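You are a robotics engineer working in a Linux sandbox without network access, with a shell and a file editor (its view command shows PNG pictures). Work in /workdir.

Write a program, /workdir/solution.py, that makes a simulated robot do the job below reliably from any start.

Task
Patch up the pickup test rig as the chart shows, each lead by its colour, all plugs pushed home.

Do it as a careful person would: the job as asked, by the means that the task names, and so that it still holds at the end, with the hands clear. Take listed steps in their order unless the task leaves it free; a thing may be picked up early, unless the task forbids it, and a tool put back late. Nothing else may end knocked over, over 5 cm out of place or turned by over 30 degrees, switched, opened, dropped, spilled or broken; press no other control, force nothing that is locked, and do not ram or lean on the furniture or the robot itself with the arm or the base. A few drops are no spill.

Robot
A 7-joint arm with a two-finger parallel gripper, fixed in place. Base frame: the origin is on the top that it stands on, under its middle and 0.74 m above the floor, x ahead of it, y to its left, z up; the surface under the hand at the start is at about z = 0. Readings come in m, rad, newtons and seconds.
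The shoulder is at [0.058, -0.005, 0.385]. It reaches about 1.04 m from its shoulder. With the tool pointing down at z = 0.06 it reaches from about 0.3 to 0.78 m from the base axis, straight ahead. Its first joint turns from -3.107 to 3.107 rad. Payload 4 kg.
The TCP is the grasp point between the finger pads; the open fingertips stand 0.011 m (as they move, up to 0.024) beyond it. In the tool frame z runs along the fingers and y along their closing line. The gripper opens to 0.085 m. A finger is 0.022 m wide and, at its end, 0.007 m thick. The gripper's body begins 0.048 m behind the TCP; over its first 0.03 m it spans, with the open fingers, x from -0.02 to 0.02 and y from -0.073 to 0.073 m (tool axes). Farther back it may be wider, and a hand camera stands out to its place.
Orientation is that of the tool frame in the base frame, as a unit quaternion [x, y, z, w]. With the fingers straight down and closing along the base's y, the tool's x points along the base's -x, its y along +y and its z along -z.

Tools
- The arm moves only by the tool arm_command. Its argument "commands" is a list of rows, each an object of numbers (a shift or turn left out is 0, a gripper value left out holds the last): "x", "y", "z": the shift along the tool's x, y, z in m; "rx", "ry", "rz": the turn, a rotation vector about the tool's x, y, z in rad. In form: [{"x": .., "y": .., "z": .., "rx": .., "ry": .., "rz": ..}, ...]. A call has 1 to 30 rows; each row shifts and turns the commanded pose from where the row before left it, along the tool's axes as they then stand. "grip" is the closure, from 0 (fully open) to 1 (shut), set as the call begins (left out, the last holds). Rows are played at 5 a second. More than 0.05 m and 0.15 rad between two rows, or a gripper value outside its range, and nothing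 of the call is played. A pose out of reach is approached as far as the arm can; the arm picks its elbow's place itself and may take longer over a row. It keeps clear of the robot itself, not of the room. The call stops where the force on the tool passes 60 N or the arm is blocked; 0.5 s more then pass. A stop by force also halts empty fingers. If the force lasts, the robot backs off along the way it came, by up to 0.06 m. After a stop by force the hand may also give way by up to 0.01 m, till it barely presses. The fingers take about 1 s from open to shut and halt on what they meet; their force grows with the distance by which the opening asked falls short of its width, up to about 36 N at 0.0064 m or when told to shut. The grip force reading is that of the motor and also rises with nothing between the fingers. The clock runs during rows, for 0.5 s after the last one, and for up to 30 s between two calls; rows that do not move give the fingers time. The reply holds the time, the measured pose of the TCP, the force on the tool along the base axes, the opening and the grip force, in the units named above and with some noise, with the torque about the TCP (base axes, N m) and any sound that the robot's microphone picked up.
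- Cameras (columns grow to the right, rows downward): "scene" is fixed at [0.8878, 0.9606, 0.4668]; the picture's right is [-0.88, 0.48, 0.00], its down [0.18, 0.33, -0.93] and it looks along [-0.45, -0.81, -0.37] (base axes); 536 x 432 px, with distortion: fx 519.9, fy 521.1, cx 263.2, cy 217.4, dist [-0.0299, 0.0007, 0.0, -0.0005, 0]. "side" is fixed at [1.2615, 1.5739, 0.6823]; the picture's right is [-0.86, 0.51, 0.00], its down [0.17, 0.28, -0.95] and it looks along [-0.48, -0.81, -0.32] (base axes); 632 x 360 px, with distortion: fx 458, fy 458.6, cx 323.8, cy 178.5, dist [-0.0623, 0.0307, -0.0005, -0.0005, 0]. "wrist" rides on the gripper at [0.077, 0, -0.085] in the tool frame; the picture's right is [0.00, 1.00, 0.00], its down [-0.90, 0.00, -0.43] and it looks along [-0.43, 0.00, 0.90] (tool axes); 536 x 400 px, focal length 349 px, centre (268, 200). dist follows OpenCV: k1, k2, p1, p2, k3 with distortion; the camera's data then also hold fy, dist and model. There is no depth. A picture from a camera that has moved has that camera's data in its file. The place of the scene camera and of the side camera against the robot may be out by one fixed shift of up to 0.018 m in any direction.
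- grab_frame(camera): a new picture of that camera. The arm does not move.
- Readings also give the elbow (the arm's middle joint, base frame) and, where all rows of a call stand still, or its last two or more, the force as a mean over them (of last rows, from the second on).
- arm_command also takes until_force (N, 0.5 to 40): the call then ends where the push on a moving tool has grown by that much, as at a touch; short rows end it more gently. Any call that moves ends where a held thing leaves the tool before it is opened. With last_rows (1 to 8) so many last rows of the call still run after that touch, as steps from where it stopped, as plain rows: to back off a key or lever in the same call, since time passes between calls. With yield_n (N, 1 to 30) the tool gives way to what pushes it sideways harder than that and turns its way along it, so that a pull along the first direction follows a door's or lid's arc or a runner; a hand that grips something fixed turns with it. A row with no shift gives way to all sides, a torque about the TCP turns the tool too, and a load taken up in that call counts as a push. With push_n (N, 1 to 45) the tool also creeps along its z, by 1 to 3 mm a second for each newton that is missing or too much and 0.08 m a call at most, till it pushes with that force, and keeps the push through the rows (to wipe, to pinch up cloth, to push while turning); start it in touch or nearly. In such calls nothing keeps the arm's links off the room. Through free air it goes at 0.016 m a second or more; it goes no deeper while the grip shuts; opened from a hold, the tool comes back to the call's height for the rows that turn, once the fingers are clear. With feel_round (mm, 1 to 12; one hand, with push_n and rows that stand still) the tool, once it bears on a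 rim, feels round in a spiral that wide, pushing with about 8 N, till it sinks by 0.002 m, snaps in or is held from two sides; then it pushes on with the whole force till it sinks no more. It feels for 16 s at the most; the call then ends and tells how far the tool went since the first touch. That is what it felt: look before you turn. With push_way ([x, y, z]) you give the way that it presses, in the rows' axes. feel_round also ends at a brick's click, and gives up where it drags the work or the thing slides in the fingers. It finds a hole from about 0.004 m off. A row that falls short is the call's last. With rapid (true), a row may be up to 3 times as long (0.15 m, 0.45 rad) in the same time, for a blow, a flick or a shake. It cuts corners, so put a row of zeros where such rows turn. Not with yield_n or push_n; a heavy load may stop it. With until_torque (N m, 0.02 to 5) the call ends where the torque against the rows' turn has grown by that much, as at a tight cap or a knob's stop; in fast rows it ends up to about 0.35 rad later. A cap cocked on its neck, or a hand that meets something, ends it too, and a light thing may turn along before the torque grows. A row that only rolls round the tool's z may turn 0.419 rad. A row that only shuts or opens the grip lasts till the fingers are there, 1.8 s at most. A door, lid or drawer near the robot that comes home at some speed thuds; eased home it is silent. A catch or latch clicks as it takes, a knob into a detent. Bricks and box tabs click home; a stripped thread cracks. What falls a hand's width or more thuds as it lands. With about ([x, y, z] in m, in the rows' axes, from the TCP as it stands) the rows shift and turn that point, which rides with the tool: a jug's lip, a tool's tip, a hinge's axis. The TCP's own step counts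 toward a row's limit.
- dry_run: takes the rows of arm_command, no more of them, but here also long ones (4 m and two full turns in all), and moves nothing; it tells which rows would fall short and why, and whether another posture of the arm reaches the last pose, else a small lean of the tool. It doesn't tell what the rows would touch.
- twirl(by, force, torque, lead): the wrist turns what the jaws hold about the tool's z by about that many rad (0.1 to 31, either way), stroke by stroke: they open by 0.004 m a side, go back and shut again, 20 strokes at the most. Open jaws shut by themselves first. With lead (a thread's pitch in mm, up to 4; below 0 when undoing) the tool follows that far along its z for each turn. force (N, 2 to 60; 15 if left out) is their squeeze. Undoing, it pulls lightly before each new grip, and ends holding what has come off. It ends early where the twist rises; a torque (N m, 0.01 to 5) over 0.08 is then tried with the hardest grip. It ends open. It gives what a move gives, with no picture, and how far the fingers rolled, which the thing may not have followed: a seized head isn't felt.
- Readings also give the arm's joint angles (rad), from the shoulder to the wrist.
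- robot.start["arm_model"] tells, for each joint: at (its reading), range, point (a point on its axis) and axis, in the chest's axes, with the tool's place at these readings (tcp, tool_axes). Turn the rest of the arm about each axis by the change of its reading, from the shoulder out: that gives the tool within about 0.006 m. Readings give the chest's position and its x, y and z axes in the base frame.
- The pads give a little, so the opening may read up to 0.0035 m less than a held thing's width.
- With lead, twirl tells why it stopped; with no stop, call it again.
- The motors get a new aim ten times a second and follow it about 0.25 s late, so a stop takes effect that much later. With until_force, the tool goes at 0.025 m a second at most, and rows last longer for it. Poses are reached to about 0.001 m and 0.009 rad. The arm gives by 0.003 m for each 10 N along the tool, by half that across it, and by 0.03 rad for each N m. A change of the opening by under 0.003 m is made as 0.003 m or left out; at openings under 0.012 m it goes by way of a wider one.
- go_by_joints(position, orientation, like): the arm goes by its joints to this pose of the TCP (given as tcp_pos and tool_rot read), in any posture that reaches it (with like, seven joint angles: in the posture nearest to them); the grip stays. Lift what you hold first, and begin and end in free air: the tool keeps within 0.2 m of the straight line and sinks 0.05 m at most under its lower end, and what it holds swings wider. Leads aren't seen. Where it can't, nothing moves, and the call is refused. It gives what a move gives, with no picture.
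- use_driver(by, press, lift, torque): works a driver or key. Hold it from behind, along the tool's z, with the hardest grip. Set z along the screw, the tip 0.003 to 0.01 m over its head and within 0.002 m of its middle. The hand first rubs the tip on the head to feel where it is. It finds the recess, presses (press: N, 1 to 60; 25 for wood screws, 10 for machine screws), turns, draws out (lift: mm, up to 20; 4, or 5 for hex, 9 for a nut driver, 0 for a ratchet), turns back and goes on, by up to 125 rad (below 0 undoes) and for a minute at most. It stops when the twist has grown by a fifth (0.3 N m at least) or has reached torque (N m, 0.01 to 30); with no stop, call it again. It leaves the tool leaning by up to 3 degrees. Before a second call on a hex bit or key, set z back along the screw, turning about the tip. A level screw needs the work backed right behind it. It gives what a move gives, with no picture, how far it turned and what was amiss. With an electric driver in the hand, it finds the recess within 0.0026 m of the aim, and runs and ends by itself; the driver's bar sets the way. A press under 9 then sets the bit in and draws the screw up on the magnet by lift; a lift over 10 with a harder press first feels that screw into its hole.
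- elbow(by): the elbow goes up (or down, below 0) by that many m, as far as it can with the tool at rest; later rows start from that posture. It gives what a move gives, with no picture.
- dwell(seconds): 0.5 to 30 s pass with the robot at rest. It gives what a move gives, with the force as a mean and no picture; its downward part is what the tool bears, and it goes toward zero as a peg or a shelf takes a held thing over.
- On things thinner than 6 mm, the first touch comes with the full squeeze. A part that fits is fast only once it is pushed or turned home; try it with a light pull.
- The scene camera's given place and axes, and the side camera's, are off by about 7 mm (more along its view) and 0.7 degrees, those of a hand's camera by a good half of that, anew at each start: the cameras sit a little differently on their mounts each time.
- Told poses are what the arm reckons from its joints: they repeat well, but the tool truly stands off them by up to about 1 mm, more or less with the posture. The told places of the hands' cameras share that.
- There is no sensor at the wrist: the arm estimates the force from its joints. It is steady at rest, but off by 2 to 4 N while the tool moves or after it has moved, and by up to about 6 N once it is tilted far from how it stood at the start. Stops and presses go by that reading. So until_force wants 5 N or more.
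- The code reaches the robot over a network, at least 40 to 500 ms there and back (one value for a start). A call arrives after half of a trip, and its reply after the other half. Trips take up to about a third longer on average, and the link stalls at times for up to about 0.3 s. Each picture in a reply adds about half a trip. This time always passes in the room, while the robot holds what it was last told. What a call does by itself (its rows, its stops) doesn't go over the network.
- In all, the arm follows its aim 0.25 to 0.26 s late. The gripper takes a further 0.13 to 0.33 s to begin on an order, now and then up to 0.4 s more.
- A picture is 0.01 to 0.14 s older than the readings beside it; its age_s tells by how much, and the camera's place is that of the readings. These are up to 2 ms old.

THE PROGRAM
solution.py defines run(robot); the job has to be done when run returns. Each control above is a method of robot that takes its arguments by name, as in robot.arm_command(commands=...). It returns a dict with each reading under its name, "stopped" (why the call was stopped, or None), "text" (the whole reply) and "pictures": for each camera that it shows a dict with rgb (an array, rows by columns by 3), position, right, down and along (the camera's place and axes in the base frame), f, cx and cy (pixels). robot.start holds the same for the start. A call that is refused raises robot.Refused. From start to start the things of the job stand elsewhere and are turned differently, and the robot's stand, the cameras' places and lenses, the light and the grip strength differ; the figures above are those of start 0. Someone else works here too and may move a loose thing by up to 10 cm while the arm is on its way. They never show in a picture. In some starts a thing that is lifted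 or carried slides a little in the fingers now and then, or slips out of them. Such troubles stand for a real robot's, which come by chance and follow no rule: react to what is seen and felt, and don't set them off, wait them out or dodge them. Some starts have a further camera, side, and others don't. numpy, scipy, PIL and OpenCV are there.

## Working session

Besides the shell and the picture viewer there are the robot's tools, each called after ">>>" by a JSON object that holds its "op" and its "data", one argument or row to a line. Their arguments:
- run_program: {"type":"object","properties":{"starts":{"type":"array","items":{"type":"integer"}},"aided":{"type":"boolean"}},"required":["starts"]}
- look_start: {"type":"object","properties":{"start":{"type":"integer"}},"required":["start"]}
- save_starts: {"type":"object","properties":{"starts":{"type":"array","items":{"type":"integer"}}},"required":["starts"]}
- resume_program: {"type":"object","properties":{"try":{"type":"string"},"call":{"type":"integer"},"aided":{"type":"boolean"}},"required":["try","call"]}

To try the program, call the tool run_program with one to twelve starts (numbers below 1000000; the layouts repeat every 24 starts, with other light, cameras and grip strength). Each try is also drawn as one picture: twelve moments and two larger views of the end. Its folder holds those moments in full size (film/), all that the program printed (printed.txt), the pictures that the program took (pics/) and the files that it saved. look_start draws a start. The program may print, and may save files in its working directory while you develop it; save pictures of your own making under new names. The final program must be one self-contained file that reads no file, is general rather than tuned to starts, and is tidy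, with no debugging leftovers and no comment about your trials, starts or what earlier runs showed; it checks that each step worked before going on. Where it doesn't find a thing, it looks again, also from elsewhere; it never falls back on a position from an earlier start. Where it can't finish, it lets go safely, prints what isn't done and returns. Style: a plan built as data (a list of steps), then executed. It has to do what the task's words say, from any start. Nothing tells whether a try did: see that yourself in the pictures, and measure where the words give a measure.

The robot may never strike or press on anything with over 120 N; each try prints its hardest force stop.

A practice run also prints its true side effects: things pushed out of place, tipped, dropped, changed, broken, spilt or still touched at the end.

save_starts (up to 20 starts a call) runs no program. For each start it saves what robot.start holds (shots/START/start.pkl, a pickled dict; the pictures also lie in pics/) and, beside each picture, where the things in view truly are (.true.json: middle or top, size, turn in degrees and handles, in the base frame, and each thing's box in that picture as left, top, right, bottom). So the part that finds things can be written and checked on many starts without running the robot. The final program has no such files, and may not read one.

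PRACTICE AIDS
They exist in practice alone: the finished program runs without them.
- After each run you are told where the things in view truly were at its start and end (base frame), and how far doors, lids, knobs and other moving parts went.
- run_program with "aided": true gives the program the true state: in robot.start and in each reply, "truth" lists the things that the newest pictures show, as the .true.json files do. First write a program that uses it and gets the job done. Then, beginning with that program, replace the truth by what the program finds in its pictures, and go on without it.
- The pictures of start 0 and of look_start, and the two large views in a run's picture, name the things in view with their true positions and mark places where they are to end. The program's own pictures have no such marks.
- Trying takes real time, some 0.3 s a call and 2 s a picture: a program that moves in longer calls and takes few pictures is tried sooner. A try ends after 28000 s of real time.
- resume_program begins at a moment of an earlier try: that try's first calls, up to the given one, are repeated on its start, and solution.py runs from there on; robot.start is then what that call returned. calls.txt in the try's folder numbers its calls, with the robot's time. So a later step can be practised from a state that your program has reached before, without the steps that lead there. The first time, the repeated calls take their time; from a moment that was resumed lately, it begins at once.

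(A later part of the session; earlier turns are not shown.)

>>> {"op": "run_program", "data": {
  "starts": [49,50,51,53,54,56,57,58,59,60,114,76]
}}

```text
start 49: the program ran to its end; ended at 797 s after 372 calls; force stops 0; side effects: none; picture: runs/021_start49/film.png
truly, at the start (base frame, m): white patch lead middle [0.09, 0.681, 0.005]; white plug middle [0.06, 0.59, 0.006], turned 5.0 degrees; white plug middle [0.11, 0.596, 0.006], turned 25.0 degrees; red patch lead middle [0.091, 0.177, 0.003]; red plug middle [0.086, 0.273, 0.006], turned -84.0 degrees; red plug middle [0.125, 0.267, 0.006], turned -170.0 degrees; yellow patch lead middle [0.159, 0.621, 0.003]; yellow plug middle [0.147, 0.524, 0.006], turned -168.0 degrees; yellow plug middle [0.187, 0.528, 0.006], turned -21.0 degrees; blue patch lead middle [0.194, 0.087, 0.003]; blue plug middle [0.18, 0.183, 0.006], turned -165.0 degrees; blue plug middle [0.22, 0.181, 0.006], turned -14.0 degrees; green patch lead middle [0.253, 0.653, 0.003]; green plug middle [0.277, 0.56, 0.006], turned -131.0 degrees; green plug middle [0.313, 0.577, 0.006], turned -101.0 degrees; purple patch lead middle [0.281, -0.004, 0.003]
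truly, at the end (base frame, m): white patch lead middle [0.244, 0.548, 0.024]; white plug middle [0.335, 0.583, 0.042], turned -96.0 degrees; white plug middle [0.335, 0.511, 0.042], turned -91.0 degrees; red patch lead middle [0.246, 0.496, 0.022]; red plug middle [0.335, 0.547, 0.042], turned 87.0 degrees; red plug middle [0.335, 0.439, 0.042], turned -96.0 degrees; yellow patch lead middle [0.268, 0.383, 0.018]; yellow plug middle [0.335, 0.475, 0.042], turned 83.0 degrees; yellow plug middle [0.335, 0.295, 0.042], turned -83.0 degrees; blue patch lead middle [0.26, 0.33, 0.018]; blue plug middle [0.335, 0.259, 0.042], turned 104.0 degrees; blue plug middle [0.335, 0.403, 0.042], turned 101.0 degrees; green patch lead middle [0.262, 0.284, 0.019]; green plug middle [0.335, 0.367, 0.042], turned -86.0 degrees; green plug middle [0.335, 0.223, 0.042], turned -83.0 degrees; purple patch lead middle [0.255, 0.259, 0.024]
All leads are plugged in.

start 50: the program ran to its end; ended at 835 s after 385 calls; force stops 0; side effects: none; picture: runs/021_start50/film.png
truly, at the start (base frame, m): white patch lead middle [0.69, -0.095, 0.003]; white plug middle [0.594, -0.105, 0.006], turned 131.0 degrees; white plug middle [0.606, -0.143, 0.006], turned 161.0 degrees; red patch lead middle [0.178, -0.072, 0.003]; red plug middle [0.271, -0.096, 0.006], turned 169.0 degrees; red plug middle [0.254, -0.132, 0.006], turned 82.0 degrees; yellow patch lead middle [0.736, -0.269, 0.003]; yellow plug middle [0.651, -0.22, 0.006], turned 143.0 degrees; yellow plug middle [0.639, -0.259, 0.006], turned 111.0 degrees; blue patch lead middle [0.111, -0.248, 0.003]; blue plug middle [0.176, -0.176, 0.006], turned 146.0 degrees; blue plug middle [0.2, -0.208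, 0.006], turned -70.0 degrees; green patch lead middle [0.859, -0.316, 0.003]; green plug middle [0.765, -0.292, 0.006], turned 77.0 degrees; green plug middle [0.764, -0.334, 0.006], turned -139.0 degrees; purple patch lead middle [0.032, -0.29, 0.003]
truly, at the end (base frame, m): white patch lead middle [0.602, -0.196, 0.022]; white plug middle [0.633, -0.285, 0.042], turned -174.0 degrees; white plug middle [0.561, -0.285, 0.042], turned -175.0 degrees; red patch lead middle [0.55, -0.198, 0.023]; red plug middle [0.489, -0.285, 0.042], turned 6.0 degrees; red plug middle [0.597, -0.285, 0.042], turned 9.0 degrees; yellow patch lead middle [0.435, -0.217, 0.017]; yellow plug middle [0.525, -0.285, 0.042], turned -179.0 degrees; yellow plug middle [0.345, -0.285, 0.042], turned -170.0 degrees; blue patch lead middle [0.377, -0.21, 0.021]; blue plug middle [0.309, -0.285, 0.042], turned 11.0 degrees; blue plug middle [0.453, -0.285, 0.042], turned 180.0 degrees; green patch lead middle [0.343, -0.2, 0.024]; green plug middle [0.417, -0.285, 0.042], turned 180.0 degrees; green plug middle [0.273, -0.285, 0.042], turned -179.0 degrees; purple patch lead middle [0.311, -0.201, 0.02]
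All leads are plugged in.

start 51: the program ran to its end; ended at 898 s after 417 calls; force stops 0; side effects: none; picture: runs/021_start51/film.png
truly, at the start (base frame, m): white patch lead middle [0.459, 0.524, 0.003]; white plug middle [0.396, 0.451, 0.006], turned 174.0 degrees; white plug middle [0.43, 0.432, 0.006], turned -156.0 degrees; red patch lead middle [0.066, 0.167, 0.003]; red plug middle [0.115, 0.25, 0.006], turned -118.0 degrees; red plug middle [0.145, 0.223, 0.006], turned 156.0 degrees; yellow patch lead middle [0.636, 0.43, 0.003]; yellow plug middle [0.539, 0.424, 0.006], turned 156.0 degrees; yellow plug middle [0.55, 0.386, 0.006], turned 135.0 degrees; blue patch lead middle [0.17, 0.093, 0.003]; blue plug middle [0.203, 0.185, 0.006], turned 166.0 degrees; blue plug middle [0.237, 0.164, 0.006], turned -42.0 degrees; green patch lead middle [0.76, 0.446, 0.003]; green plug middle [0.704, 0.367, 0.006], turned -180.0 degrees; green plug middle [0.741, 0.351, 0.006], turned -150.0 degrees; purple patch lead middle [0.235, -0.201, 0.003]
truly, at the end (base frame, m): white patch lead middle [0.491, 0.356, 0.02]; white plug middle [0.527, 0.266, 0.042], turned 49.0 degrees; white plug middle [0.578, 0.317, 0.042], turned -129.0 degrees; red patch lead middle [0.453, 0.317, 0.023]; red plug middle [0.553, 0.291, 0.042], turned -134.0 degrees; red plug middle [0.477, 0.215, 0.042], turned -136.0 degrees; yellow patch lead middle [0.395, 0.225, 0.016]; yellow plug middle [0.502, 0.24, 0.042], turned -130.0 degrees; yellow plug middle [0.375, 0.113, 0.042], turned -126.0 degrees; blue patch lead middle [0.378, 0.18, 0.024]; blue plug middle [0.349, 0.088, 0.042], turned 41.0 degrees; blue plug middle [0.451, 0.189, 0.042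], turned 50.0 degrees; green patch lead middle [0.312, 0.158, 0.021]; green plug middle [0.426, 0.164, 0.042], turned -133.0 degrees; green plug middle [0.324, 0.062, 0.042], turned -134.0 degrees; purple patch lead middle [0.292, 0.148, 0.02]
survey - the hand did not get to where it was sent
plug_in purple 1 - there is no place to lay the lead
All leads are plugged in.

start 53: the program ran to its end; ended at 738 s after 365 calls; force stops 0; side effects: none; picture: runs/021_start53/film.png
truly, at the start (base frame, m): white patch lead middle [0.74, -0.312, 0.003]; white plug middle [0.741, -0.216, 0.006], turned 39.0 degrees; white plug middle [0.702, -0.223, 0.006], turned 175.0 degrees; red patch lead middle [0.253, 0.186, 0.003]; red plug middle [0.312, 0.11, 0.006], turned 118.0 degrees; red plug middle [0.276, 0.093, 0.006], turned 42.0 degrees; yellow patch lead middle [0.657, -0.256, 0.002]; yellow plug middle [0.581, -0.191, 0.006], turned 82.0 degrees; yellow plug middle [0.571, -0.229, 0.006], turned -168.0 degrees; blue patch lead middle [0.292, 0.058, 0.004]; blue plug middle [0.39, 0.071, 0.006], turned 85.0 degrees; blue plug middle [0.384, 0.031, 0.006], turned -133.0 degrees; green patch lead middle [0.58, -0.61, 0.003]; green plug middle [0.527, -0.53, 0.006], turned 69.0 degrees; green plug middle [0.499, -0.558, 0.006], turned 99.0 degrees; purple patch lead middle [0.27, 0.013, 0.003]
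truly, at the end (base frame, m): white patch lead middle [0.568, -0.278, 0.02]; white plug middle [0.478, -0.315, 0.042], turned -44.0 degrees; white plug middle [0.529, -0.366, 0.042], turned -46.0 degrees; red patch lead middle [0.529, -0.241, 0.023]; red plug middle [0.504, -0.341, 0.042], turned 107.0 degrees; red plug middle [0.427, -0.264, 0.042], turned 130.0 degrees; yellow patch lead middle [0.445, -0.188, 0.02]; yellow plug middle [0.453, -0.29, 0.042], turned 141.0 degrees; yellow plug middle [0.325, -0.163, 0.042], turned 141.0 degrees; blue patch lead middle [0.395, -0.126, 0.019]; blue plug middle [0.3, -0.137, 0.042], turned 131.0 degrees; blue plug middle [0.402, -0.239, 0.042], turned -42.0 degrees; green patch lead middle [0.377, -0.099, 0.025]; green plug middle [0.376, -0.213, 0.042], turned 136.0 degrees; green plug middle [0.274, -0.112, 0.042], turned 138.0 degrees; purple patch lead middle [0.362, -0.08, 0.021]
All leads are plugged in.

start 54: the program ran to its end; ended at 1000 s after 420 calls; force stops 0; side effects: none; picture: runs/021_start54/film.png
truly, at the start (base frame, m): white patch lead middle [0.112, 0.735, 0.003]; white plug middle [0.11, 0.639, 0.006], turned -146.0 degrees; white plug middle [0.15, 0.646, 0.006], turned -116.0 degrees; red patch lead middle [0.212, 0.146, 0.003]; red plug middle [0.148, 0.218, 0.006], turned -76.0 degrees; red plug middle [0.183, 0.238, 0.006], turned -130.0 degrees; yellow patch lead middle [0.204, 0.614, 0.003]; yellow plug middle [0.136, 0.544, 0.006], turned -161.0 degrees; yellow plug middle [0.17, 0.523, 0.006], turned 178.0 degrees; blue patch lead middle [0.225, 0.075, 0.005]; blue plug middle [0.239, 0.171, 0.007], turned 46.0 degrees; blue plug middle [0.281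, 0.155, 0.006], turned -25.0 degrees; green patch lead middle [0.305, 0.782, 0.003]; green plug middle [0.296, 0.685, 0.006], turned -151.0 degrees; green plug middle [0.335, 0.69, 0.006], turned -120.0 degrees; purple patch lead middle [0.387, -0.018, 0.003]
truly, at the end (base frame, m): white patch lead middle [0.246, 0.557, 0.022]; white plug middle [0.335, 0.583, 0.042], turned -59.0 degrees; white plug middle [0.335, 0.511, 0.042], turned -85.0 degrees; red patch lead middle [0.269, 0.486, 0.032]; red plug middle [0.335, 0.439, 0.042], turned -90.0 degrees; red plug middle [0.335, 0.547, 0.042], turned 94.0 degrees; yellow patch lead middle [0.268, 0.385, 0.018]; yellow plug middle [0.335, 0.475, 0.042], turned 87.0 degrees; yellow plug middle [0.335, 0.295, 0.042], turned -87.0 degrees; blue patch lead middle [0.312, 0.328, 0.056]; blue plug middle [0.335, 0.259, 0.042], turned 92.0 degrees; blue plug middle [0.335, 0.403, 0.042], turned 91.0 degrees; green patch lead middle [0.259, 0.285, 0.019]; green plug middle [0.335, 0.367, 0.042], turned -98.0 degrees; green plug middle [0.335, 0.223, 0.042], turned -86.0 degrees; purple patch lead middle [0.261, 0.259, 0.023]
plug_in blue 1 - something lies in the fingers' way
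All leads are plugged in.

start 56: the program ran to its end; ended at 1036 s after 462 calls; force stops 0; side effects: none; picture: runs/021_start56/film.png
truly, at the start (base frame, m): white patch lead middle [0.048, 0.663, 0.003]; white plug middle [0.07, 0.569, 0.006], turned -132.0 degrees; white plug middle [0.107, 0.586, 0.006], turned -102.0 degrees; red patch lead middle [0.228, 0.146, 0.002]; red plug middle [0.209, 0.235, 0.006], turned -7.0 degrees; red plug middle [0.248, 0.243, 0.006], turned -161.0 degrees; yellow patch lead middle [0.257, 0.602, 0.007]; yellow plug middle [0.182, 0.541, 0.006], turned 165.0 degrees; yellow plug middle [0.213, 0.517, 0.006], turned 144.0 degrees; blue patch lead middle [0.301, 0.007, 0.003]; blue plug middle [0.234, 0.077, 0.006], turned -137.0 degrees; blue plug middle [0.268, 0.098, 0.006], turned 19.0 degrees; green patch lead middle [0.262, 0.742, 0.003]; green plug middle [0.259, 0.646, 0.006], turned -158.0 degrees; green plug middle [0.298, 0.653, 0.006], turned -75.0 degrees; purple patch lead middle [0.452, -0.001, 0.003]
truly, at the end (base frame, m): white patch lead middle [0.245, 0.55, 0.02]; white plug middle [0.335, 0.511, 0.042], turned 81.0 degrees; white plug middle [0.335, 0.583, 0.042], turned 85.0 degrees; red patch lead middle [0.247, 0.504, 0.024]; red plug middle [0.335, 0.547, 0.042], turned -113.0 degrees; red plug middle [0.335, 0.439, 0.042], turned -92.0 degrees; yellow patch lead middle [0.272, 0.382, 0.026]; yellow plug middle [0.335, 0.295, 0.042], turned 90.0 degrees; yellow plug middle [0.335, 0.475, 0.042], turned -90.0 degrees; blue patch lead middle [0.262, 0.326, 0.019]; blue plug middle [0.335, 0.259, 0.042], turned 93.0 degrees; blue plug middle [0.335, 0.403, 0.042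], turned 94.0 degrees; green patch lead middle [0.268, 0.296, 0.017]; green plug middle [0.335, 0.367, 0.042], turned -88.0 degrees; green plug middle [0.335, 0.223, 0.042], turned -88.0 degrees; purple patch lead middle [0.25, 0.259, 0.021]
plug_in yellow 1 - something lies in the fingers' way
plug_in red 2 - the arm was stopped: stopped in row 3: the held thing left the tool; the commanded pose is now the measured one
All leads are plugged in.

start 57: the program ran to its end; ended at 849 s after 391 calls; force stops 0; side effects: none; picture: runs/021_start57/film.png
truly, at the start (base frame, m): white patch lead middle [0.637, 0.334, 0.003]; white plug middle [0.546, 0.301, 0.006], turned 145.0 degrees; white plug middle [0.567, 0.267, 0.006], turned 175.0 degrees; red patch lead middle [0.242, 0.087, 0.003]; red plug middle [0.32, 0.143, 0.006], turned -141.0 degrees; red plug middle [0.337, 0.107, 0.006], turned 133.0 degrees; yellow patch lead middle [0.603, 0.467, 0.003]; yellow plug middle [0.529, 0.404, 0.006], turned -167.0 degrees; yellow plug middle [0.56, 0.38, 0.006], turned 171.0 degrees; blue patch lead middle [0.321, -0.056, 0.003]; blue plug middle [0.343, 0.039, 0.006], turned 175.0 degrees; blue plug middle [0.379, 0.022, 0.006], turned -37.0 degrees; green patch lead middle [0.809, 0.392, 0.003]; green plug middle [0.747, 0.318, 0.006], turned 175.0 degrees; green plug middle [0.782, 0.299, 0.006], turned -155.0 degrees; purple patch lead middle [0.228, -0.193, 0.003]
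truly, at the end (base frame, m): white patch lead middle [0.562, 0.286, 0.022]; white plug middle [0.649, 0.246, 0.042], turned -134.0 degrees; white plug middle [0.598, 0.195, 0.042], turned -131.0 degrees; red patch lead middle [0.526, 0.249, 0.023]; red plug middle [0.624, 0.221, 0.042], turned 61.0 degrees; red plug middle [0.547, 0.144, 0.042], turned -139.0 degrees; yellow patch lead middle [0.455, 0.151, 0.026]; yellow plug middle [0.573, 0.17, 0.042], turned 48.0 degrees; yellow plug middle [0.445, 0.042, 0.042], turned -132.0 degrees; blue patch lead middle [0.414, 0.13, 0.019]; blue plug middle [0.522, 0.119, 0.042], turned -137.0 degrees; blue plug middle [0.42, 0.017, 0.042], turned -139.0 degrees; green patch lead middle [0.386, 0.103, 0.022]; green plug middle [0.395, -0.008, 0.042], turned 43.0 degrees; green plug middle [0.496, 0.093, 0.042], turned 45.0 degrees; purple patch lead middle [0.362, 0.058, 0.023]
locate_rig - the sockets could not be measured
All leads are plugged in.

start 58: the program ran to its end; ended at 808 s after 377 calls; force stops 0; side effects: none; picture: runs/021_start58/film.png
truly, at the start (base frame, m): white patch lead middle [0.771, 0.282, 0.003]; white plug middle [0.674, 0.289, 0.006], turned 121.0 degrees; white plug middle [0.679, 0.25, 0.006], turned 151.0 degrees; red patch lead middle [0.142, 0.342, 0.003]; red plug middle [0.237, 0.363, 0.006], turned -165.0 degrees; red plug middle [0.237, 0.323, 0.006], turned 109.0 degrees; yellow patch lead middle [0.652, 0.137, 0.003]; yellow plug middle [0.561, 0.17, 0.006], turned 133.0 degrees; yellow plug middle [0.555, 0.131, 0.006], turned 112.0 degrees; blue patch lead middle [0.235, 0.24, 0.01]; blue plug middle [0.317, 0.269, 0.006], turned -152.0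 degrees; blue plug middle [0.298, 0.234, 0.006], turned -124.0 degrees; green patch lead middle [0.829, 0.014, 0.003]; green plug middle [0.754, 0.075, 0.006], turned 86.0 degrees; green plug middle [0.736, 0.039, 0.006], turned 116.0 degrees; purple patch lead middle [0.126, 0.177, 0.003]
truly, at the end (base frame, m): white patch lead middle [0.604, 0.204, 0.022]; white plug middle [0.633, 0.115, 0.042], turned -170.0 degrees; white plug middle [0.561, 0.115, 0.042], turned -159.0 degrees; red patch lead middle [0.55, 0.201, 0.025]; red plug middle [0.489, 0.115, 0.042], turned 3.0 degrees; red plug middle [0.597, 0.115, 0.042], turned 0.0 degrees; yellow patch lead middle [0.435, 0.186, 0.019]; yellow plug middle [0.525, 0.115, 0.042], turned -177.0 degrees; yellow plug middle [0.345, 0.115, 0.042], turned -174.0 degrees; blue patch lead middle [0.364, 0.193, 0.025]; blue plug middle [0.453, 0.115, 0.042], turned 15.0 degrees; blue plug middle [0.309, 0.115, 0.042], turned 175.0 degrees; green patch lead middle [0.342, 0.199, 0.027]; green plug middle [0.417, 0.115, 0.042], turned -92.0 degrees; green plug middle [0.273, 0.115, 0.042], turned -177.0 degrees; purple patch lead middle [0.309, 0.2, 0.022]
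All leads are plugged in.

start 59: the program ran to its end; ended at 863 s after 368 calls; force stops 0; side effects: none; picture: runs/021_start59/film.png
truly, at the start (base frame, m): white patch lead middle [0.62, 0.472, 0.003]; white plug middle [0.526, 0.451, 0.006], turned 137.0 degrees; white plug middle [0.542, 0.415, 0.006], turned 168.0 degrees; red patch lead middle [0.305, -0.018, 0.003]; red plug middle [0.352, 0.067, 0.006], turned 151.0 degrees; red plug middle [0.382, 0.041, 0.006], turned 170.0 degrees; yellow patch lead middle [0.625, 0.36, 0.003]; yellow plug middle [0.56, 0.287, 0.006], turned -159.0 degrees; yellow plug middle [0.595, 0.267, 0.006], turned 180.0 degrees; blue patch lead middle [0.198, -0.029, 0.003]; blue plug middle [0.28, 0.024, 0.006], turned 127.0 degrees; blue plug middle [0.294, -0.015, 0.006], turned -38.0 degrees; green patch lead middle [0.885, 0.242, 0.003]; green plug middle [0.789, 0.243, 0.006], turned 124.0 degrees; green plug middle [0.797, 0.204, 0.006], turned 155.0 degrees; purple patch lead middle [0.298, -0.248, 0.003]
truly, at the end (base frame, m): white patch lead middle [0.562, 0.286, 0.02]; white plug middle [0.598, 0.195, 0.042], turned 38.0 degrees; white plug middle [0.649, 0.246, 0.042], turned 43.0 degrees; red patch lead middle [0.525, 0.247, 0.022]; red plug middle [0.624, 0.221, 0.042], turned -137.0 degrees; red plug middle [0.547, 0.144, 0.042], turned -141.0 degrees; yellow patch lead middle [0.463, 0.154, 0.016]; yellow plug middle [0.573, 0.17, 0.042], turned 6.0 degrees; yellow plug middle [0.445, 0.042, 0.042], turned -121.0 degrees; blue patch lead middle [0.435, 0.115, 0.022]; blue plug middle [0.42, 0.017, 0.042], turned 47.0 degrees; blue plug middle [0.522, 0.119, 0.042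], turned -155.0 degrees; green patch lead middle [0.395, 0.085, 0.028]; green plug middle [0.496, 0.093, 0.042], turned -131.0 degrees; green plug middle [0.395, -0.009, 0.042], turned -131.0 degrees; purple patch lead middle [0.361, 0.077, 0.02]
All leads are plugged in.

start 60: the program ran to its end; ended at 897 s after 384 calls; force stops 0; side effects: none; picture: runs/021_start60/film.png
truly, at the start (base frame, m): white patch lead middle [0.651, 0.208, 0.003]; white plug middle [0.556, 0.189, 0.006], turned 140.0 degrees; white plug middle [0.572, 0.152, 0.006], turned 137.0 degrees; red patch lead middle [0.181, 0.285, 0.003]; red plug middle [0.252, 0.35, 0.006], turned -164.0 degrees; red plug middle [0.273, 0.316, 0.006], turned 139.0 degrees; yellow patch lead middle [0.714, 0.227, 0.005]; yellow plug middle [0.635, 0.289, 0.005], turned -117.0 degrees; yellow plug middle [0.622, 0.245, 0.006], turned -112.0 degrees; blue patch lead middle [0.173, 0.158, 0.003]; blue plug middle [0.27, 0.171, 0.006], turned 106.0 degrees; blue plug middle [0.266, 0.131, 0.006], turned -108.0 degrees; green patch lead middle [0.738, 0.22, 0.005]; green plug middle [0.643, 0.192, 0.006], turned 85.0 degrees; green plug middle [0.668, 0.16, 0.005], turned 117.0 degrees; purple patch lead middle [0.099, 0.206, 0.003]
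truly, at the end (base frame, m): white patch lead middle [0.601, 0.205, 0.022]; white plug middle [0.633, 0.115, 0.042], turned 180.0 degrees; white plug middle [0.561, 0.115, 0.042], turned 178.0 degrees; red patch lead middle [0.549, 0.202, 0.024]; red plug middle [0.489, 0.115, 0.042], turned -4.0 degrees; red plug middle [0.597, 0.115, 0.042], turned -177.0 degrees; yellow patch lead middle [0.438, 0.191, 0.024]; yellow plug middle [0.525, 0.115, 0.042], turned 0.0 degrees; yellow plug middle [0.345, 0.115, 0.042], turned -174.0 degrees; blue patch lead middle [0.382, 0.2, 0.019]; blue plug middle [0.453, 0.115, 0.042], turned 178.0 degrees; blue plug middle [0.309, 0.115, 0.042], turned 178.0 degrees; green patch lead middle [0.346, 0.2, 0.023]; green plug middle [0.273, 0.115, 0.042], turned -1.0 degrees; green plug middle [0.417, 0.115, 0.042], turned -179.0 degrees; purple patch lead middle [0.312, 0.2, 0.022]
All leads are plugged in.

start 114: the program ran to its end; ended at 1091 s after 446 calls; force stops 0; side effects: none; picture: runs/021_start114/film.png
truly, at the start (base frame, m): white patch lead middle [0.169, 0.157, 0.003]; white plug middle [0.155, 0.061, 0.006], turned -153.0 degrees; white plug middle [0.195, 0.064, 0.006], turned -123.0 degrees; red patch lead middle [0.12, -0.386, 0.003]; red plug middle [0.159, -0.298, 0.006], turned -111.0 degrees; red plug middle [0.192, -0.321, 0.006], turned 163.0 degrees; yellow patch lead middle [0.261, 0.264, 0.003]; yellow plug middle [0.251, 0.168, 0.006], turned -123.0 degrees; yellow plug middle [0.291, 0.172, 0.006], turned -144.0 degrees; blue patch lead middle [0.266, -0.504, 0.003]; blue plug middle [0.23, -0.414, 0.006], turned -152.0 degrees; blue plug middle [0.269, -0.407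, 0.006], turned -1.0 degrees; green patch lead middle [0.428, 0.283, 0.003]; green plug middle [0.395, 0.192, 0.006], turned -165.0 degrees; green plug middle [0.434, 0.186, 0.006], turned -135.0 degrees; purple patch lead middle [0.381, -0.516, 0.003]
truly, at the end (base frame, m): white patch lead middle [0.246, 0.053, 0.02]; white plug middle [0.335, 0.011, 0.042], turned -99.0 degrees; white plug middle [0.335, 0.083, 0.042], turned -90.0 degrees; red patch lead middle [0.255, -0.012, 0.029]; red plug middle [0.335, -0.061, 0.042], turned 107.0 degrees; red plug middle [0.335, 0.047, 0.042], turned 91.0 degrees; yellow patch lead middle [0.268, -0.12, 0.024]; yellow plug middle [0.335, -0.025, 0.042], turned 90.0 degrees; yellow plug middle [0.335, -0.205, 0.042], turned -82.0 degrees; blue patch lead middle [0.263, -0.155, 0.018]; blue plug middle [0.335, -0.241, 0.042], turned 99.0 degrees; blue plug middle [0.335, -0.097, 0.042], turned -91.0 degrees; green patch lead middle [0.25, -0.205, 0.022]; green plug middle [0.335, -0.277, 0.042], turned -37.0 degrees; green plug middle [0.335, -0.133, 0.042], turned -86.0 degrees; purple patch lead middle [0.251, -0.241, 0.02]
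All leads are plugged in.

start 76: the program ran to its end; ended at 1169 s after 448 calls; force stops 0; side effects: none; picture: runs/021_start76/film.png
truly, at the start (base frame, m): white patch lead middle [0.136, 0.272, 0.003]; white plug middle [0.161, 0.179, 0.006], turned -130.0 degrees; white plug middle [0.197, 0.197, 0.006], turned -100.0 degrees; red patch lead middle [0.258, -0.203, 0.002]; red plug middle [0.272, -0.131, 0.006], turned -3.0 degrees; red plug middle [0.312, -0.126, 0.006], turned -165.0 degrees; yellow patch lead middle [0.243, 0.369, 0.004]; yellow plug middle [0.212, 0.278, 0.005], turned -7.0 degrees; yellow plug middle [0.251, 0.272, 0.005], turned -6.0 degrees; blue plug middle [0.25, -0.263, 0.006], turned 39.0 degrees; green patch lead middle [0.294, 0.393, 0.003]; green plug middle [0.333, 0.305, 0.006], turned -122.0 degrees; green plug middle [0.366, 0.328, 0.006], turned -86.0 degrees; purple patch lead middle [0.285, -0.321, 0.004]; purple plug middle [0.303, -0.226, 0.005], turned 158.0 degrees; purple plug middle [0.34, -0.24, 0.005], turned 158.0 degrees
truly, at the end (base frame, m): white patch lead middle [0.245, 0.202, 0.021]; white plug middle [0.335, 0.161, 0.042], turned 89.0 degrees; white plug middle [0.335, 0.233, 0.042], turned 89.0 degrees; red patch lead middle [0.252, 0.164, 0.024]; red plug middle [0.335, 0.197, 0.042], turned -90.0 degrees; red plug middle [0.335, 0.089, 0.042], turned 95.0 degrees; yellow patch lead middle [0.26, 0.034, 0.029]; yellow plug middle [0.335, 0.125, 0.042], turned 92.0 degrees; yellow plug middle [0.335, -0.055, 0.042], turned 78.0 degrees; blue patch lead middle [0.259, -0.036, 0.02]; blue plug middle [0.335, 0.053, 0.042], turned 82.0 degrees; blue plug middle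 [0.335, -0.091, 0.042], turned -90.0 degrees; green patch lead middle [0.282, -0.063, 0.024]; green plug middle [0.335, 0.017, 0.042], turned 86.0 degrees; green plug middle [0.335, -0.127, 0.042], turned 84.0 degrees; purple patch lead middle [0.251, -0.091, 0.02]
plug_in red 1 - there is no place to lay the lead
All leads are plugged in.
```

```bash
cd /workdir && ls && wc -l src/*.py && cat build.sh && python3 takes.py bad '021_start*' 2>&1 | tail -40
```

```text
__pycache__
base.py
brief.py
brief.sh
build.sh
e1.py
geo.py
lg.sh
mkres.py
mont.py
off.py
pics
rigc.py
rigs.pkl
runs
shots
show.py
sol.py
sol_old.py
sol_v4.py
solution.py
src
src_v2
src_v3
src_v4
start0
sub.py
t1.py
t10.py
t11.py
t12.py
t13.py
t14.py
t15.py
t16.py
t17.py
t18.py
t19.py
t2.py
t20.py
t21.py
t22.py
t23.py
t24.py
t25.py
t26.py
t27.py
t28.py
t29.py
t3.py
t30.py
t31.py
t32.py
t33.py
t4.py
t5.py
t6.py
t7.py
t8.py
t9.py
takes.py
tmp
v1.py
    74 src/dev.py
   265 src/p1.py
   574 src/p2.py
   493 src/p3.py
   607 src/p4.py
    15 src/x1.py
    17 src/x2.py
    22 src/x3.py
    13 src/xr.py
  2080 total
#!/bin/bash
cd /workdir; cat src/p1.py src/p2.py src/p3.py src/p4.py > solution.py
cp solution.py sol.py
for f in "$@"; do cat src/$f.py >> solution.py; done
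python3 -m py_compile solution.py
14 235 whi (-0.43,0.17) y1.5 t-0.09 h0.67 c0.41 | pin | pin | pin | push | seat -0.0003
14 323 pur (0.31,-0.05) y1.5 t0.09 h0.73 c0.11 | pin | pin | pin | push | seat -0.0011
49 188 red (0.11,0.26) y1.4 t0.00 h1.00 c1.00 IND | down
50 278 pur (0.18,0.27) y-2.4 t0.26 h0.52 c0.99 | pin | pin | pin | push | seat 0.0004
51 137 red (0.18,0.29) y1.6 t-0.17 h0.74 c1.65 IND | down
51 316 pur (0.32,-0.09) y1.7 t0.35 h0.39 c2.19 | !lay_towards_socket there is no place t | down
51 343 pur (0.09,0.38) y-1.6 t0.00 h0.84 c-0.03 | pin | push | seat 0.0051 | push
54 141 blu (0.22,0.07) y0.9 t0.00 h0.84 c1.61 | !take something lies in fingers' way
54 161 blu (0.28,0.09) y1.0 t-0.17 h0.25 c2.18 IND CORD | down
54 191 blu (0.00,0.37) y-2.7 t0.00 h0.84 c-0.03 | pin | push | seat 0.0042 | push
56 81 yel (-0.14,0.12) y-2.2 t0.00 h0.70 c0.97 | !take something lies in fingers' way
56 118 yel (-0.22,0.09) y-1.9 t0.00 h0.60 c1.60 IND CORD | down
56 327 red (0.03,0.11) y-1.0 t0.00 h0.70 c2.36 | !take stopped in row 3: held thing left
57 308 gre (-0.33,-0.04) y-1.3 t-0.35 h0.45 c2.03 IND | down
58 231 pur (0.23,0.13) y2.0 t0.00 h1.00 c1.00 IND | down
58 253 pur (0.20,0.22) y1.5 t0.00 h0.84 c-0.03 | pin | push | seat 0.0058 | push
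60 82 pur (0.25,0.13) y1.7 t0.00 h1.00 c1.37 IND | down
60 106 pur (0.24,0.30) y1.8 t0.00 h0.84 c-0.03 | pin | push | seat 0.0048 | push
76 135 blu (0.25,0.23) y-1.7 t-0.17 h0.74 c1.44 IND | down
76 176 red (0.17,0.07) y1.7 t0.00 h0.84 c0.89 | !lay_towards_socket there is no place t | down
```

```bash
cd /workdir && cat src/p1.py
```

```text
"""Patch up the pickup test rig as its chart shows.

The hand camera finds the rig, its sockets, the chart and the leads. A lead is lifted by one
plug, its free end is laid on a clear part of the table, and both plugs are then pushed home.

Rig axes: a runs along the face from the first socket to the last, d out of the face, z up.
Plug axes: x runs from the cord to the pin and begins at the pin's tip, z is up.
A hand pose is (x, y, z, yaw, lean x, lean y); the camera looks the way of the yaw.
"""
import contextlib
import itertools

import cv2
import numpy as np
from scipy import ndimage
from scipy.optimize import least_squares
from scipy.spatial.transform import Rotation

# The robot.
SHOULDER = np.array([0.06, 0.0, 0.385])
POLE, POLE_ROOM = np.array([-0.055, 0.155]), 0.135
WRIST_BACK = 0.3095
WRIST_RANGE = (0.258, 0.715)
TWIST_RANGE = (-2 * np.pi - 0.3, 0.3)
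FINGER_TIP = 0.024
FULL_OPENING = 0.0865
CAMERA_AT = np.array([0.0769, 0.0, -0.0852])
CAMERA_AXES = np.array([[0, 1, 0], [-0.9027, 0, -0.4303], [-0.4303, 0, 0.9027]]).T
DOWN = np.diag([-1.0, 1.0, -1.0])
UP = np.array([0.0, 0.0, 1.0])

# The rig and its leads.
RIG_HALF, RIG_DEPTH, RIG_HEIGHT = 0.22, 0.107, 0.086
SOCKET_Z = 0.042
SOCKET_A = (np.arange(12) - 5.5) * 0.036
PIN, BODY_END, PLUG_END, BODY_RADIUS = 0.014, 0.041, 0.05, 0.0055
CORD, CORD_RADIUS = 0.29, 0.002

# The handling.
OPENINGS, RELEASE = (0.026, 0.018), 0.02
HOVER, STAND_OFF, TRAVEL, OVERHEAD = 0.06, 0.006, 0.11, 0.41
REGRASP, HOPELESS, HOME = 1.4, 4.5, 0.0025
TRIES, ATTEMPTS = 4, 20
HANG, STRETCHED, TOUCH_DOWN, LAID = 0.4, 0.335, 0.33, 0.28

# Heights at which the hand sets out across the table and arrives, the best pair first.
OVER_CORDS = ((0.19, 0.19), (0.26, 0.26), (0.34, 0.34), (0.44, 0.44))
NEARBY = ((TRAVEL, TRAVEL),) + OVER_CORDS
DIRECT = ((0.0, 0.0),) + OVER_CORDS
LEASHED = ((0.1, 0.18), (0.09, 0.14), (0.09, 0.09))
OVER_ALL = ((HANG + 0.09, HANG + 0.09),)


class Trouble(Exception):
    """A step did not work out."""


# ---------------------------------------------------------------- geometry

def grid(*axes):
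    return np.stack(np.meshgrid(*axes, indexing="ij"), -1).reshape(-1, len(axes))


def wrap(angle):
    return (angle + np.pi) % (2 * np.pi) - np.pi


def unit(vector):
    return vector / np.linalg.norm(vector, axis=-1, keepdims=True)


def heading(yaw):
    return np.array([np.cos(yaw), np.sin(yaw), 0.0])


def bearing(vector):
    return np.arctan2(vector[..., 1], vector[..., 0])


def turn(x=0.0, y=0.0, z=0.0):
    return Rotation.from_rotvec([x, y, z]).as_matrix()


def axes_of(poses):
    """Tool axes (as columns) of one pose or of many."""
    poses = np.asarray(poses, float)
    zero = np.zeros(poses.shape[:-1])
    lean = Rotation.from_rotvec(np.stack([poses[..., 4], poses[..., 5], zero], -1))
    yaw = Rotation.from_rotvec(np.stack([zero, zero, poses[..., 3]], -1))
    return (lean * yaw).as_matrix() @ DOWN


def hand_axes(yaw, tilt=0.0, roll=0.0):
    """Tool axes over a level plug: tilted towards its pin, and rolled about it."""
    return turn(z=yaw) @ turn(x=roll) @ turn(y=-tilt) @ DOWN


def pose_of(position, axes, near=0.0):
    """The pose with these tool axes; of its yaws the one next to near."""
    swing = np.cross(-UP, axes[:, 2])
    size = np.linalg.norm(swing)
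    lean = swing * np.arctan2(size, -axes[2, 2]) / max(size, 1e-12)
    yaw = bearing(-(turn(*-lean) @ axes[:, 0]))
    return np.r_[position, near + wrap(yaw - near), lean[:2]]


def shifted(pose, by):
    return pose + np.concatenate([by, np.zeros_like(by)], -1)


def drawn_back(pose, distance):
    """The pose moved back along the fingers."""
    return shifted(pose, -distance * axes_of(pose)[:, 2])


def wrist_of(poses):
    """The wrist's middle as seen from the shoulder."""
    poses = np.asarray(poses)
    return poses[..., :3] - WRIST_BACK * axes_of(poses)[..., 2] - SHOULDER


def reach_margin(poses):
    wrist = wrist_of(poses)
    far = np.linalg.norm(wrist, axis=-1)
    aside = np.hypot(wrist[..., 0], wrist[..., 1])
    return np.minimum(np.minimum(far - WRIST_RANGE[0], WRIST_RANGE[1] - far), aside - 0.13)


def twist_of(poses):
    """The yaw against the way the arm points, which the last joint has to supply."""
    return np.asarray(poses)[..., 3] - bearing(wrist_of(poses))


def windings(pose):
    """The pose with each of the full turns that the last joint allows."""
    turned = [pose + [0, 0, 0, 2 * np.pi * n, 0, 0] for n in range(-3, 4)]
    return [p for p in turned if TWIST_RANGE[0] <= twist_of(p) <= TWIST_RANGE[1]]


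def within_reach(poses):
    """The poses, leaned towards or away from the shoulder as far as their reach needs it."""
    poses = np.array(poses, float)
    for _ in range(12):
        short = np.clip(-reach_margin(poses), 0, 0.03)
        if not np.any(short > 2e-4):
            break
        wrist = wrist_of(poses)
        way = bearing(wrist) + np.pi * (np.linalg.norm(wrist, axis=-1) > 0.6)
        poses[..., 4] -= np.sin(way) * short / WRIST_BACK
        poses[..., 5] += np.cos(way) * short / WRIST_BACK
    return poses


def within_twist(poses):
    """The poses, turned as little as the last joint's range needs it."""
    poses = np.array(poses, float)
    poses[..., 3] += np.clip(twist_of(poses), *TWIST_RANGE) - twist_of(poses)
    return poses


def outline(*sections):
    """Points on a solid that is given by its sections (z, x from, x to, y from, y to)."""
    points = []
    for first, second in zip(sections, sections[1:]):
        count = 2 + int(abs(first[0] - second[0]) / (0.008 if second[0] > -0.09 else 0.03))
        for z, x0, x1, y0, y1 in np.linspace(first, second, count):
            points.append(grid([x0, (x0 + x1) / 2, x1], [y0, (y0 + y1) / 2, y1], [z]))
    return np.vstack(points)


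def finger_points(opening):
    """Points on the finger at the tool's +y and on its links."""
    h = opening / 2
    tip = FINGER_TIP - 0.013 * max(0.0, (opening - 0.02) / 0.065) ** 2
    return outline((tip, -0.011, 0.011, h, h + 0.007),
                   (tip - 0.024, -0.011, 0.011, h, h + 0.013),
                   (tip - 0.038, -0.0135, 0.0135, h, h + 0.019),
                   (tip - 0.054, -0.014, 0.014, h, h + 0.033),
                   (-0.048, -0.02, 0.02, 0.0, max(0.056, h + 0.033)),
                   (-0.066, -0.02, 0.02, 0.0, max(0.068, h + 0.031)),
                   (-0.08, -0.02, 0.02, 0.0, max(0.066, h + 0.031)))


HAND_BODY = np.vstack([
    outline((-0.078, -0.03, 0.03, -0.04, 0.04), (-0.15, -0.038, 0.038, -0.038, 0.038),
            (-0.31, -0.04, 0.04, -0.04, 0.04)),
    outline((-0.074, 0.054, 0.1, -0.022, 0.022), (-0.12, 0.06, 0.11, -0.022, 0.022)),
    outline((-0.15, 0.04, 0.078, -0.046, 0.046), (-0.19, 0.04, 0.078, -0.046, 0.046))])


def hand_points(opening):
    finger = finger_points(opening)
    return np.vstack([finger, finger * [1, -1, 1], HAND_BODY])


def box_distance(points, low, high):
    out = np.maximum(np.asarray(low) - points, points - np.asarray(high))
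    return np.linalg.norm(np.maximum(out, 0), axis=-1) + np.minimum(out.max(-1), 0)


def stand_distance(points):
    """Distance from the robot's own plate, column and pole."""
    plate = box_distance(points, [-0.09, -0.145, -1], [0.122, 0.212, 0.108])
    column = np.hypot(points[..., 0] - SHOULDER[0], points[..., 1]) - 0.06
    column = np.maximum(column, points[..., 2] - 0.45)
    pole = np.linalg.norm(points[..., :2] - POLE, axis=-1) - 0.05
    return np.minimum(plate, np.minimum(column, pole))


def rig_axes(yaw):
    """Rows: the rig's a, d and z. The yaw is the way that a plug is pushed in."""
    c, s, zero = np.cos(yaw), np.sin(yaw), np.zeros_like(yaw)
    rows = ([s, -c, zero], [-c, -s, zero], [zero, zero, zero + 1])
    return np.stack([np.stack(row, -1) for row in rows], -2)


class Rig:
    """Where the rig stands, which sockets are filled, and what the hand must keep clear of."""

    def __init__(self, x, y, yaw):
        self.filled = {}
        self.place(x, y, yaw)

    def place(self, x, y, yaw):
        self.origin, self.yaw, self.axes = np.array([x, y, 0.0]), yaw, rig_axes(yaw)

    def world(self, points):
        return np.asarray(points, float) @ self.axes + self.origin

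    def local(self, points):
        return (np.asarray(points, float) - self.origin) @ self.axes.T

    def socket(self, index, out=0.0):
        return self.world([SOCKET_A[index], out, SOCKET_Z])

    def solid_distance(self, points):
        """Distance from the rig's case and from what stands on it."""
        local = self.local(points)
        case = box_distance(local, [-RIG_HALF, -RIG_DEPTH, -1], [RIG_HALF, 0, RIG_HEIGHT])
        pickups = box_distance(local, [-0.216, -0.092, 0], [0.09, -0.014, 0.104])
        switch = box_distance(local, [0.12, -0.075, 0], [0.165, -0.03, 0.13])
        return np.minimum(case, np.minimum(pickups, switch))

    def distance(self, points, but=None):
        """Distance from all that stands above the table, but the plug in one socket."""
        local = self.local(points)
        near = np.minimum(self.solid_distance(points), stand_distance(points) - 0.004)
        ledge = box_distance(local, [-0.27, -1, -1], [0.27, -0.125, 0.1])
        sheet = local @ [0, 0.92, 0.39] + 0.08
        sheet = np.maximum(sheet, np.maximum(np.abs(local[..., 0]) - 0.29, local[..., 2] - 0.37))
        back = np.minimum(box_distance(local, [-1, -1, -1], [1, -0.17, 0.3]), 0.68 - local[..., 0])
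        near = np.min([near, ledge, sheet, back], 0)
        for index in self.filled:
            if index != but:
                off = local - [SOCKET_A[index], 0, SOCKET_Z]
                off[..., 1] = np.maximum(off[..., 1] - (PLUG_END - PIN), 0)
                near = np.minimum(near, np.linalg.norm(off, axis=-1) - BODY_RADIUS)
        return near

    def clearance(self, poses, opening, but=None):
        """The hand's least distance from anything, for each pose; the tips may near the table."""
        poses, points = np.atleast_2d(poses), hand_points(opening)
        world = points @ axes_of(poses).transpose(0, 2, 1) + poses[:, None, :3]
        table = world[..., 2] + np.where(points[:, 2] > 0, 0.02, -0.004)
        return np.minimum(self.distance(world, but), table).min(1)
```

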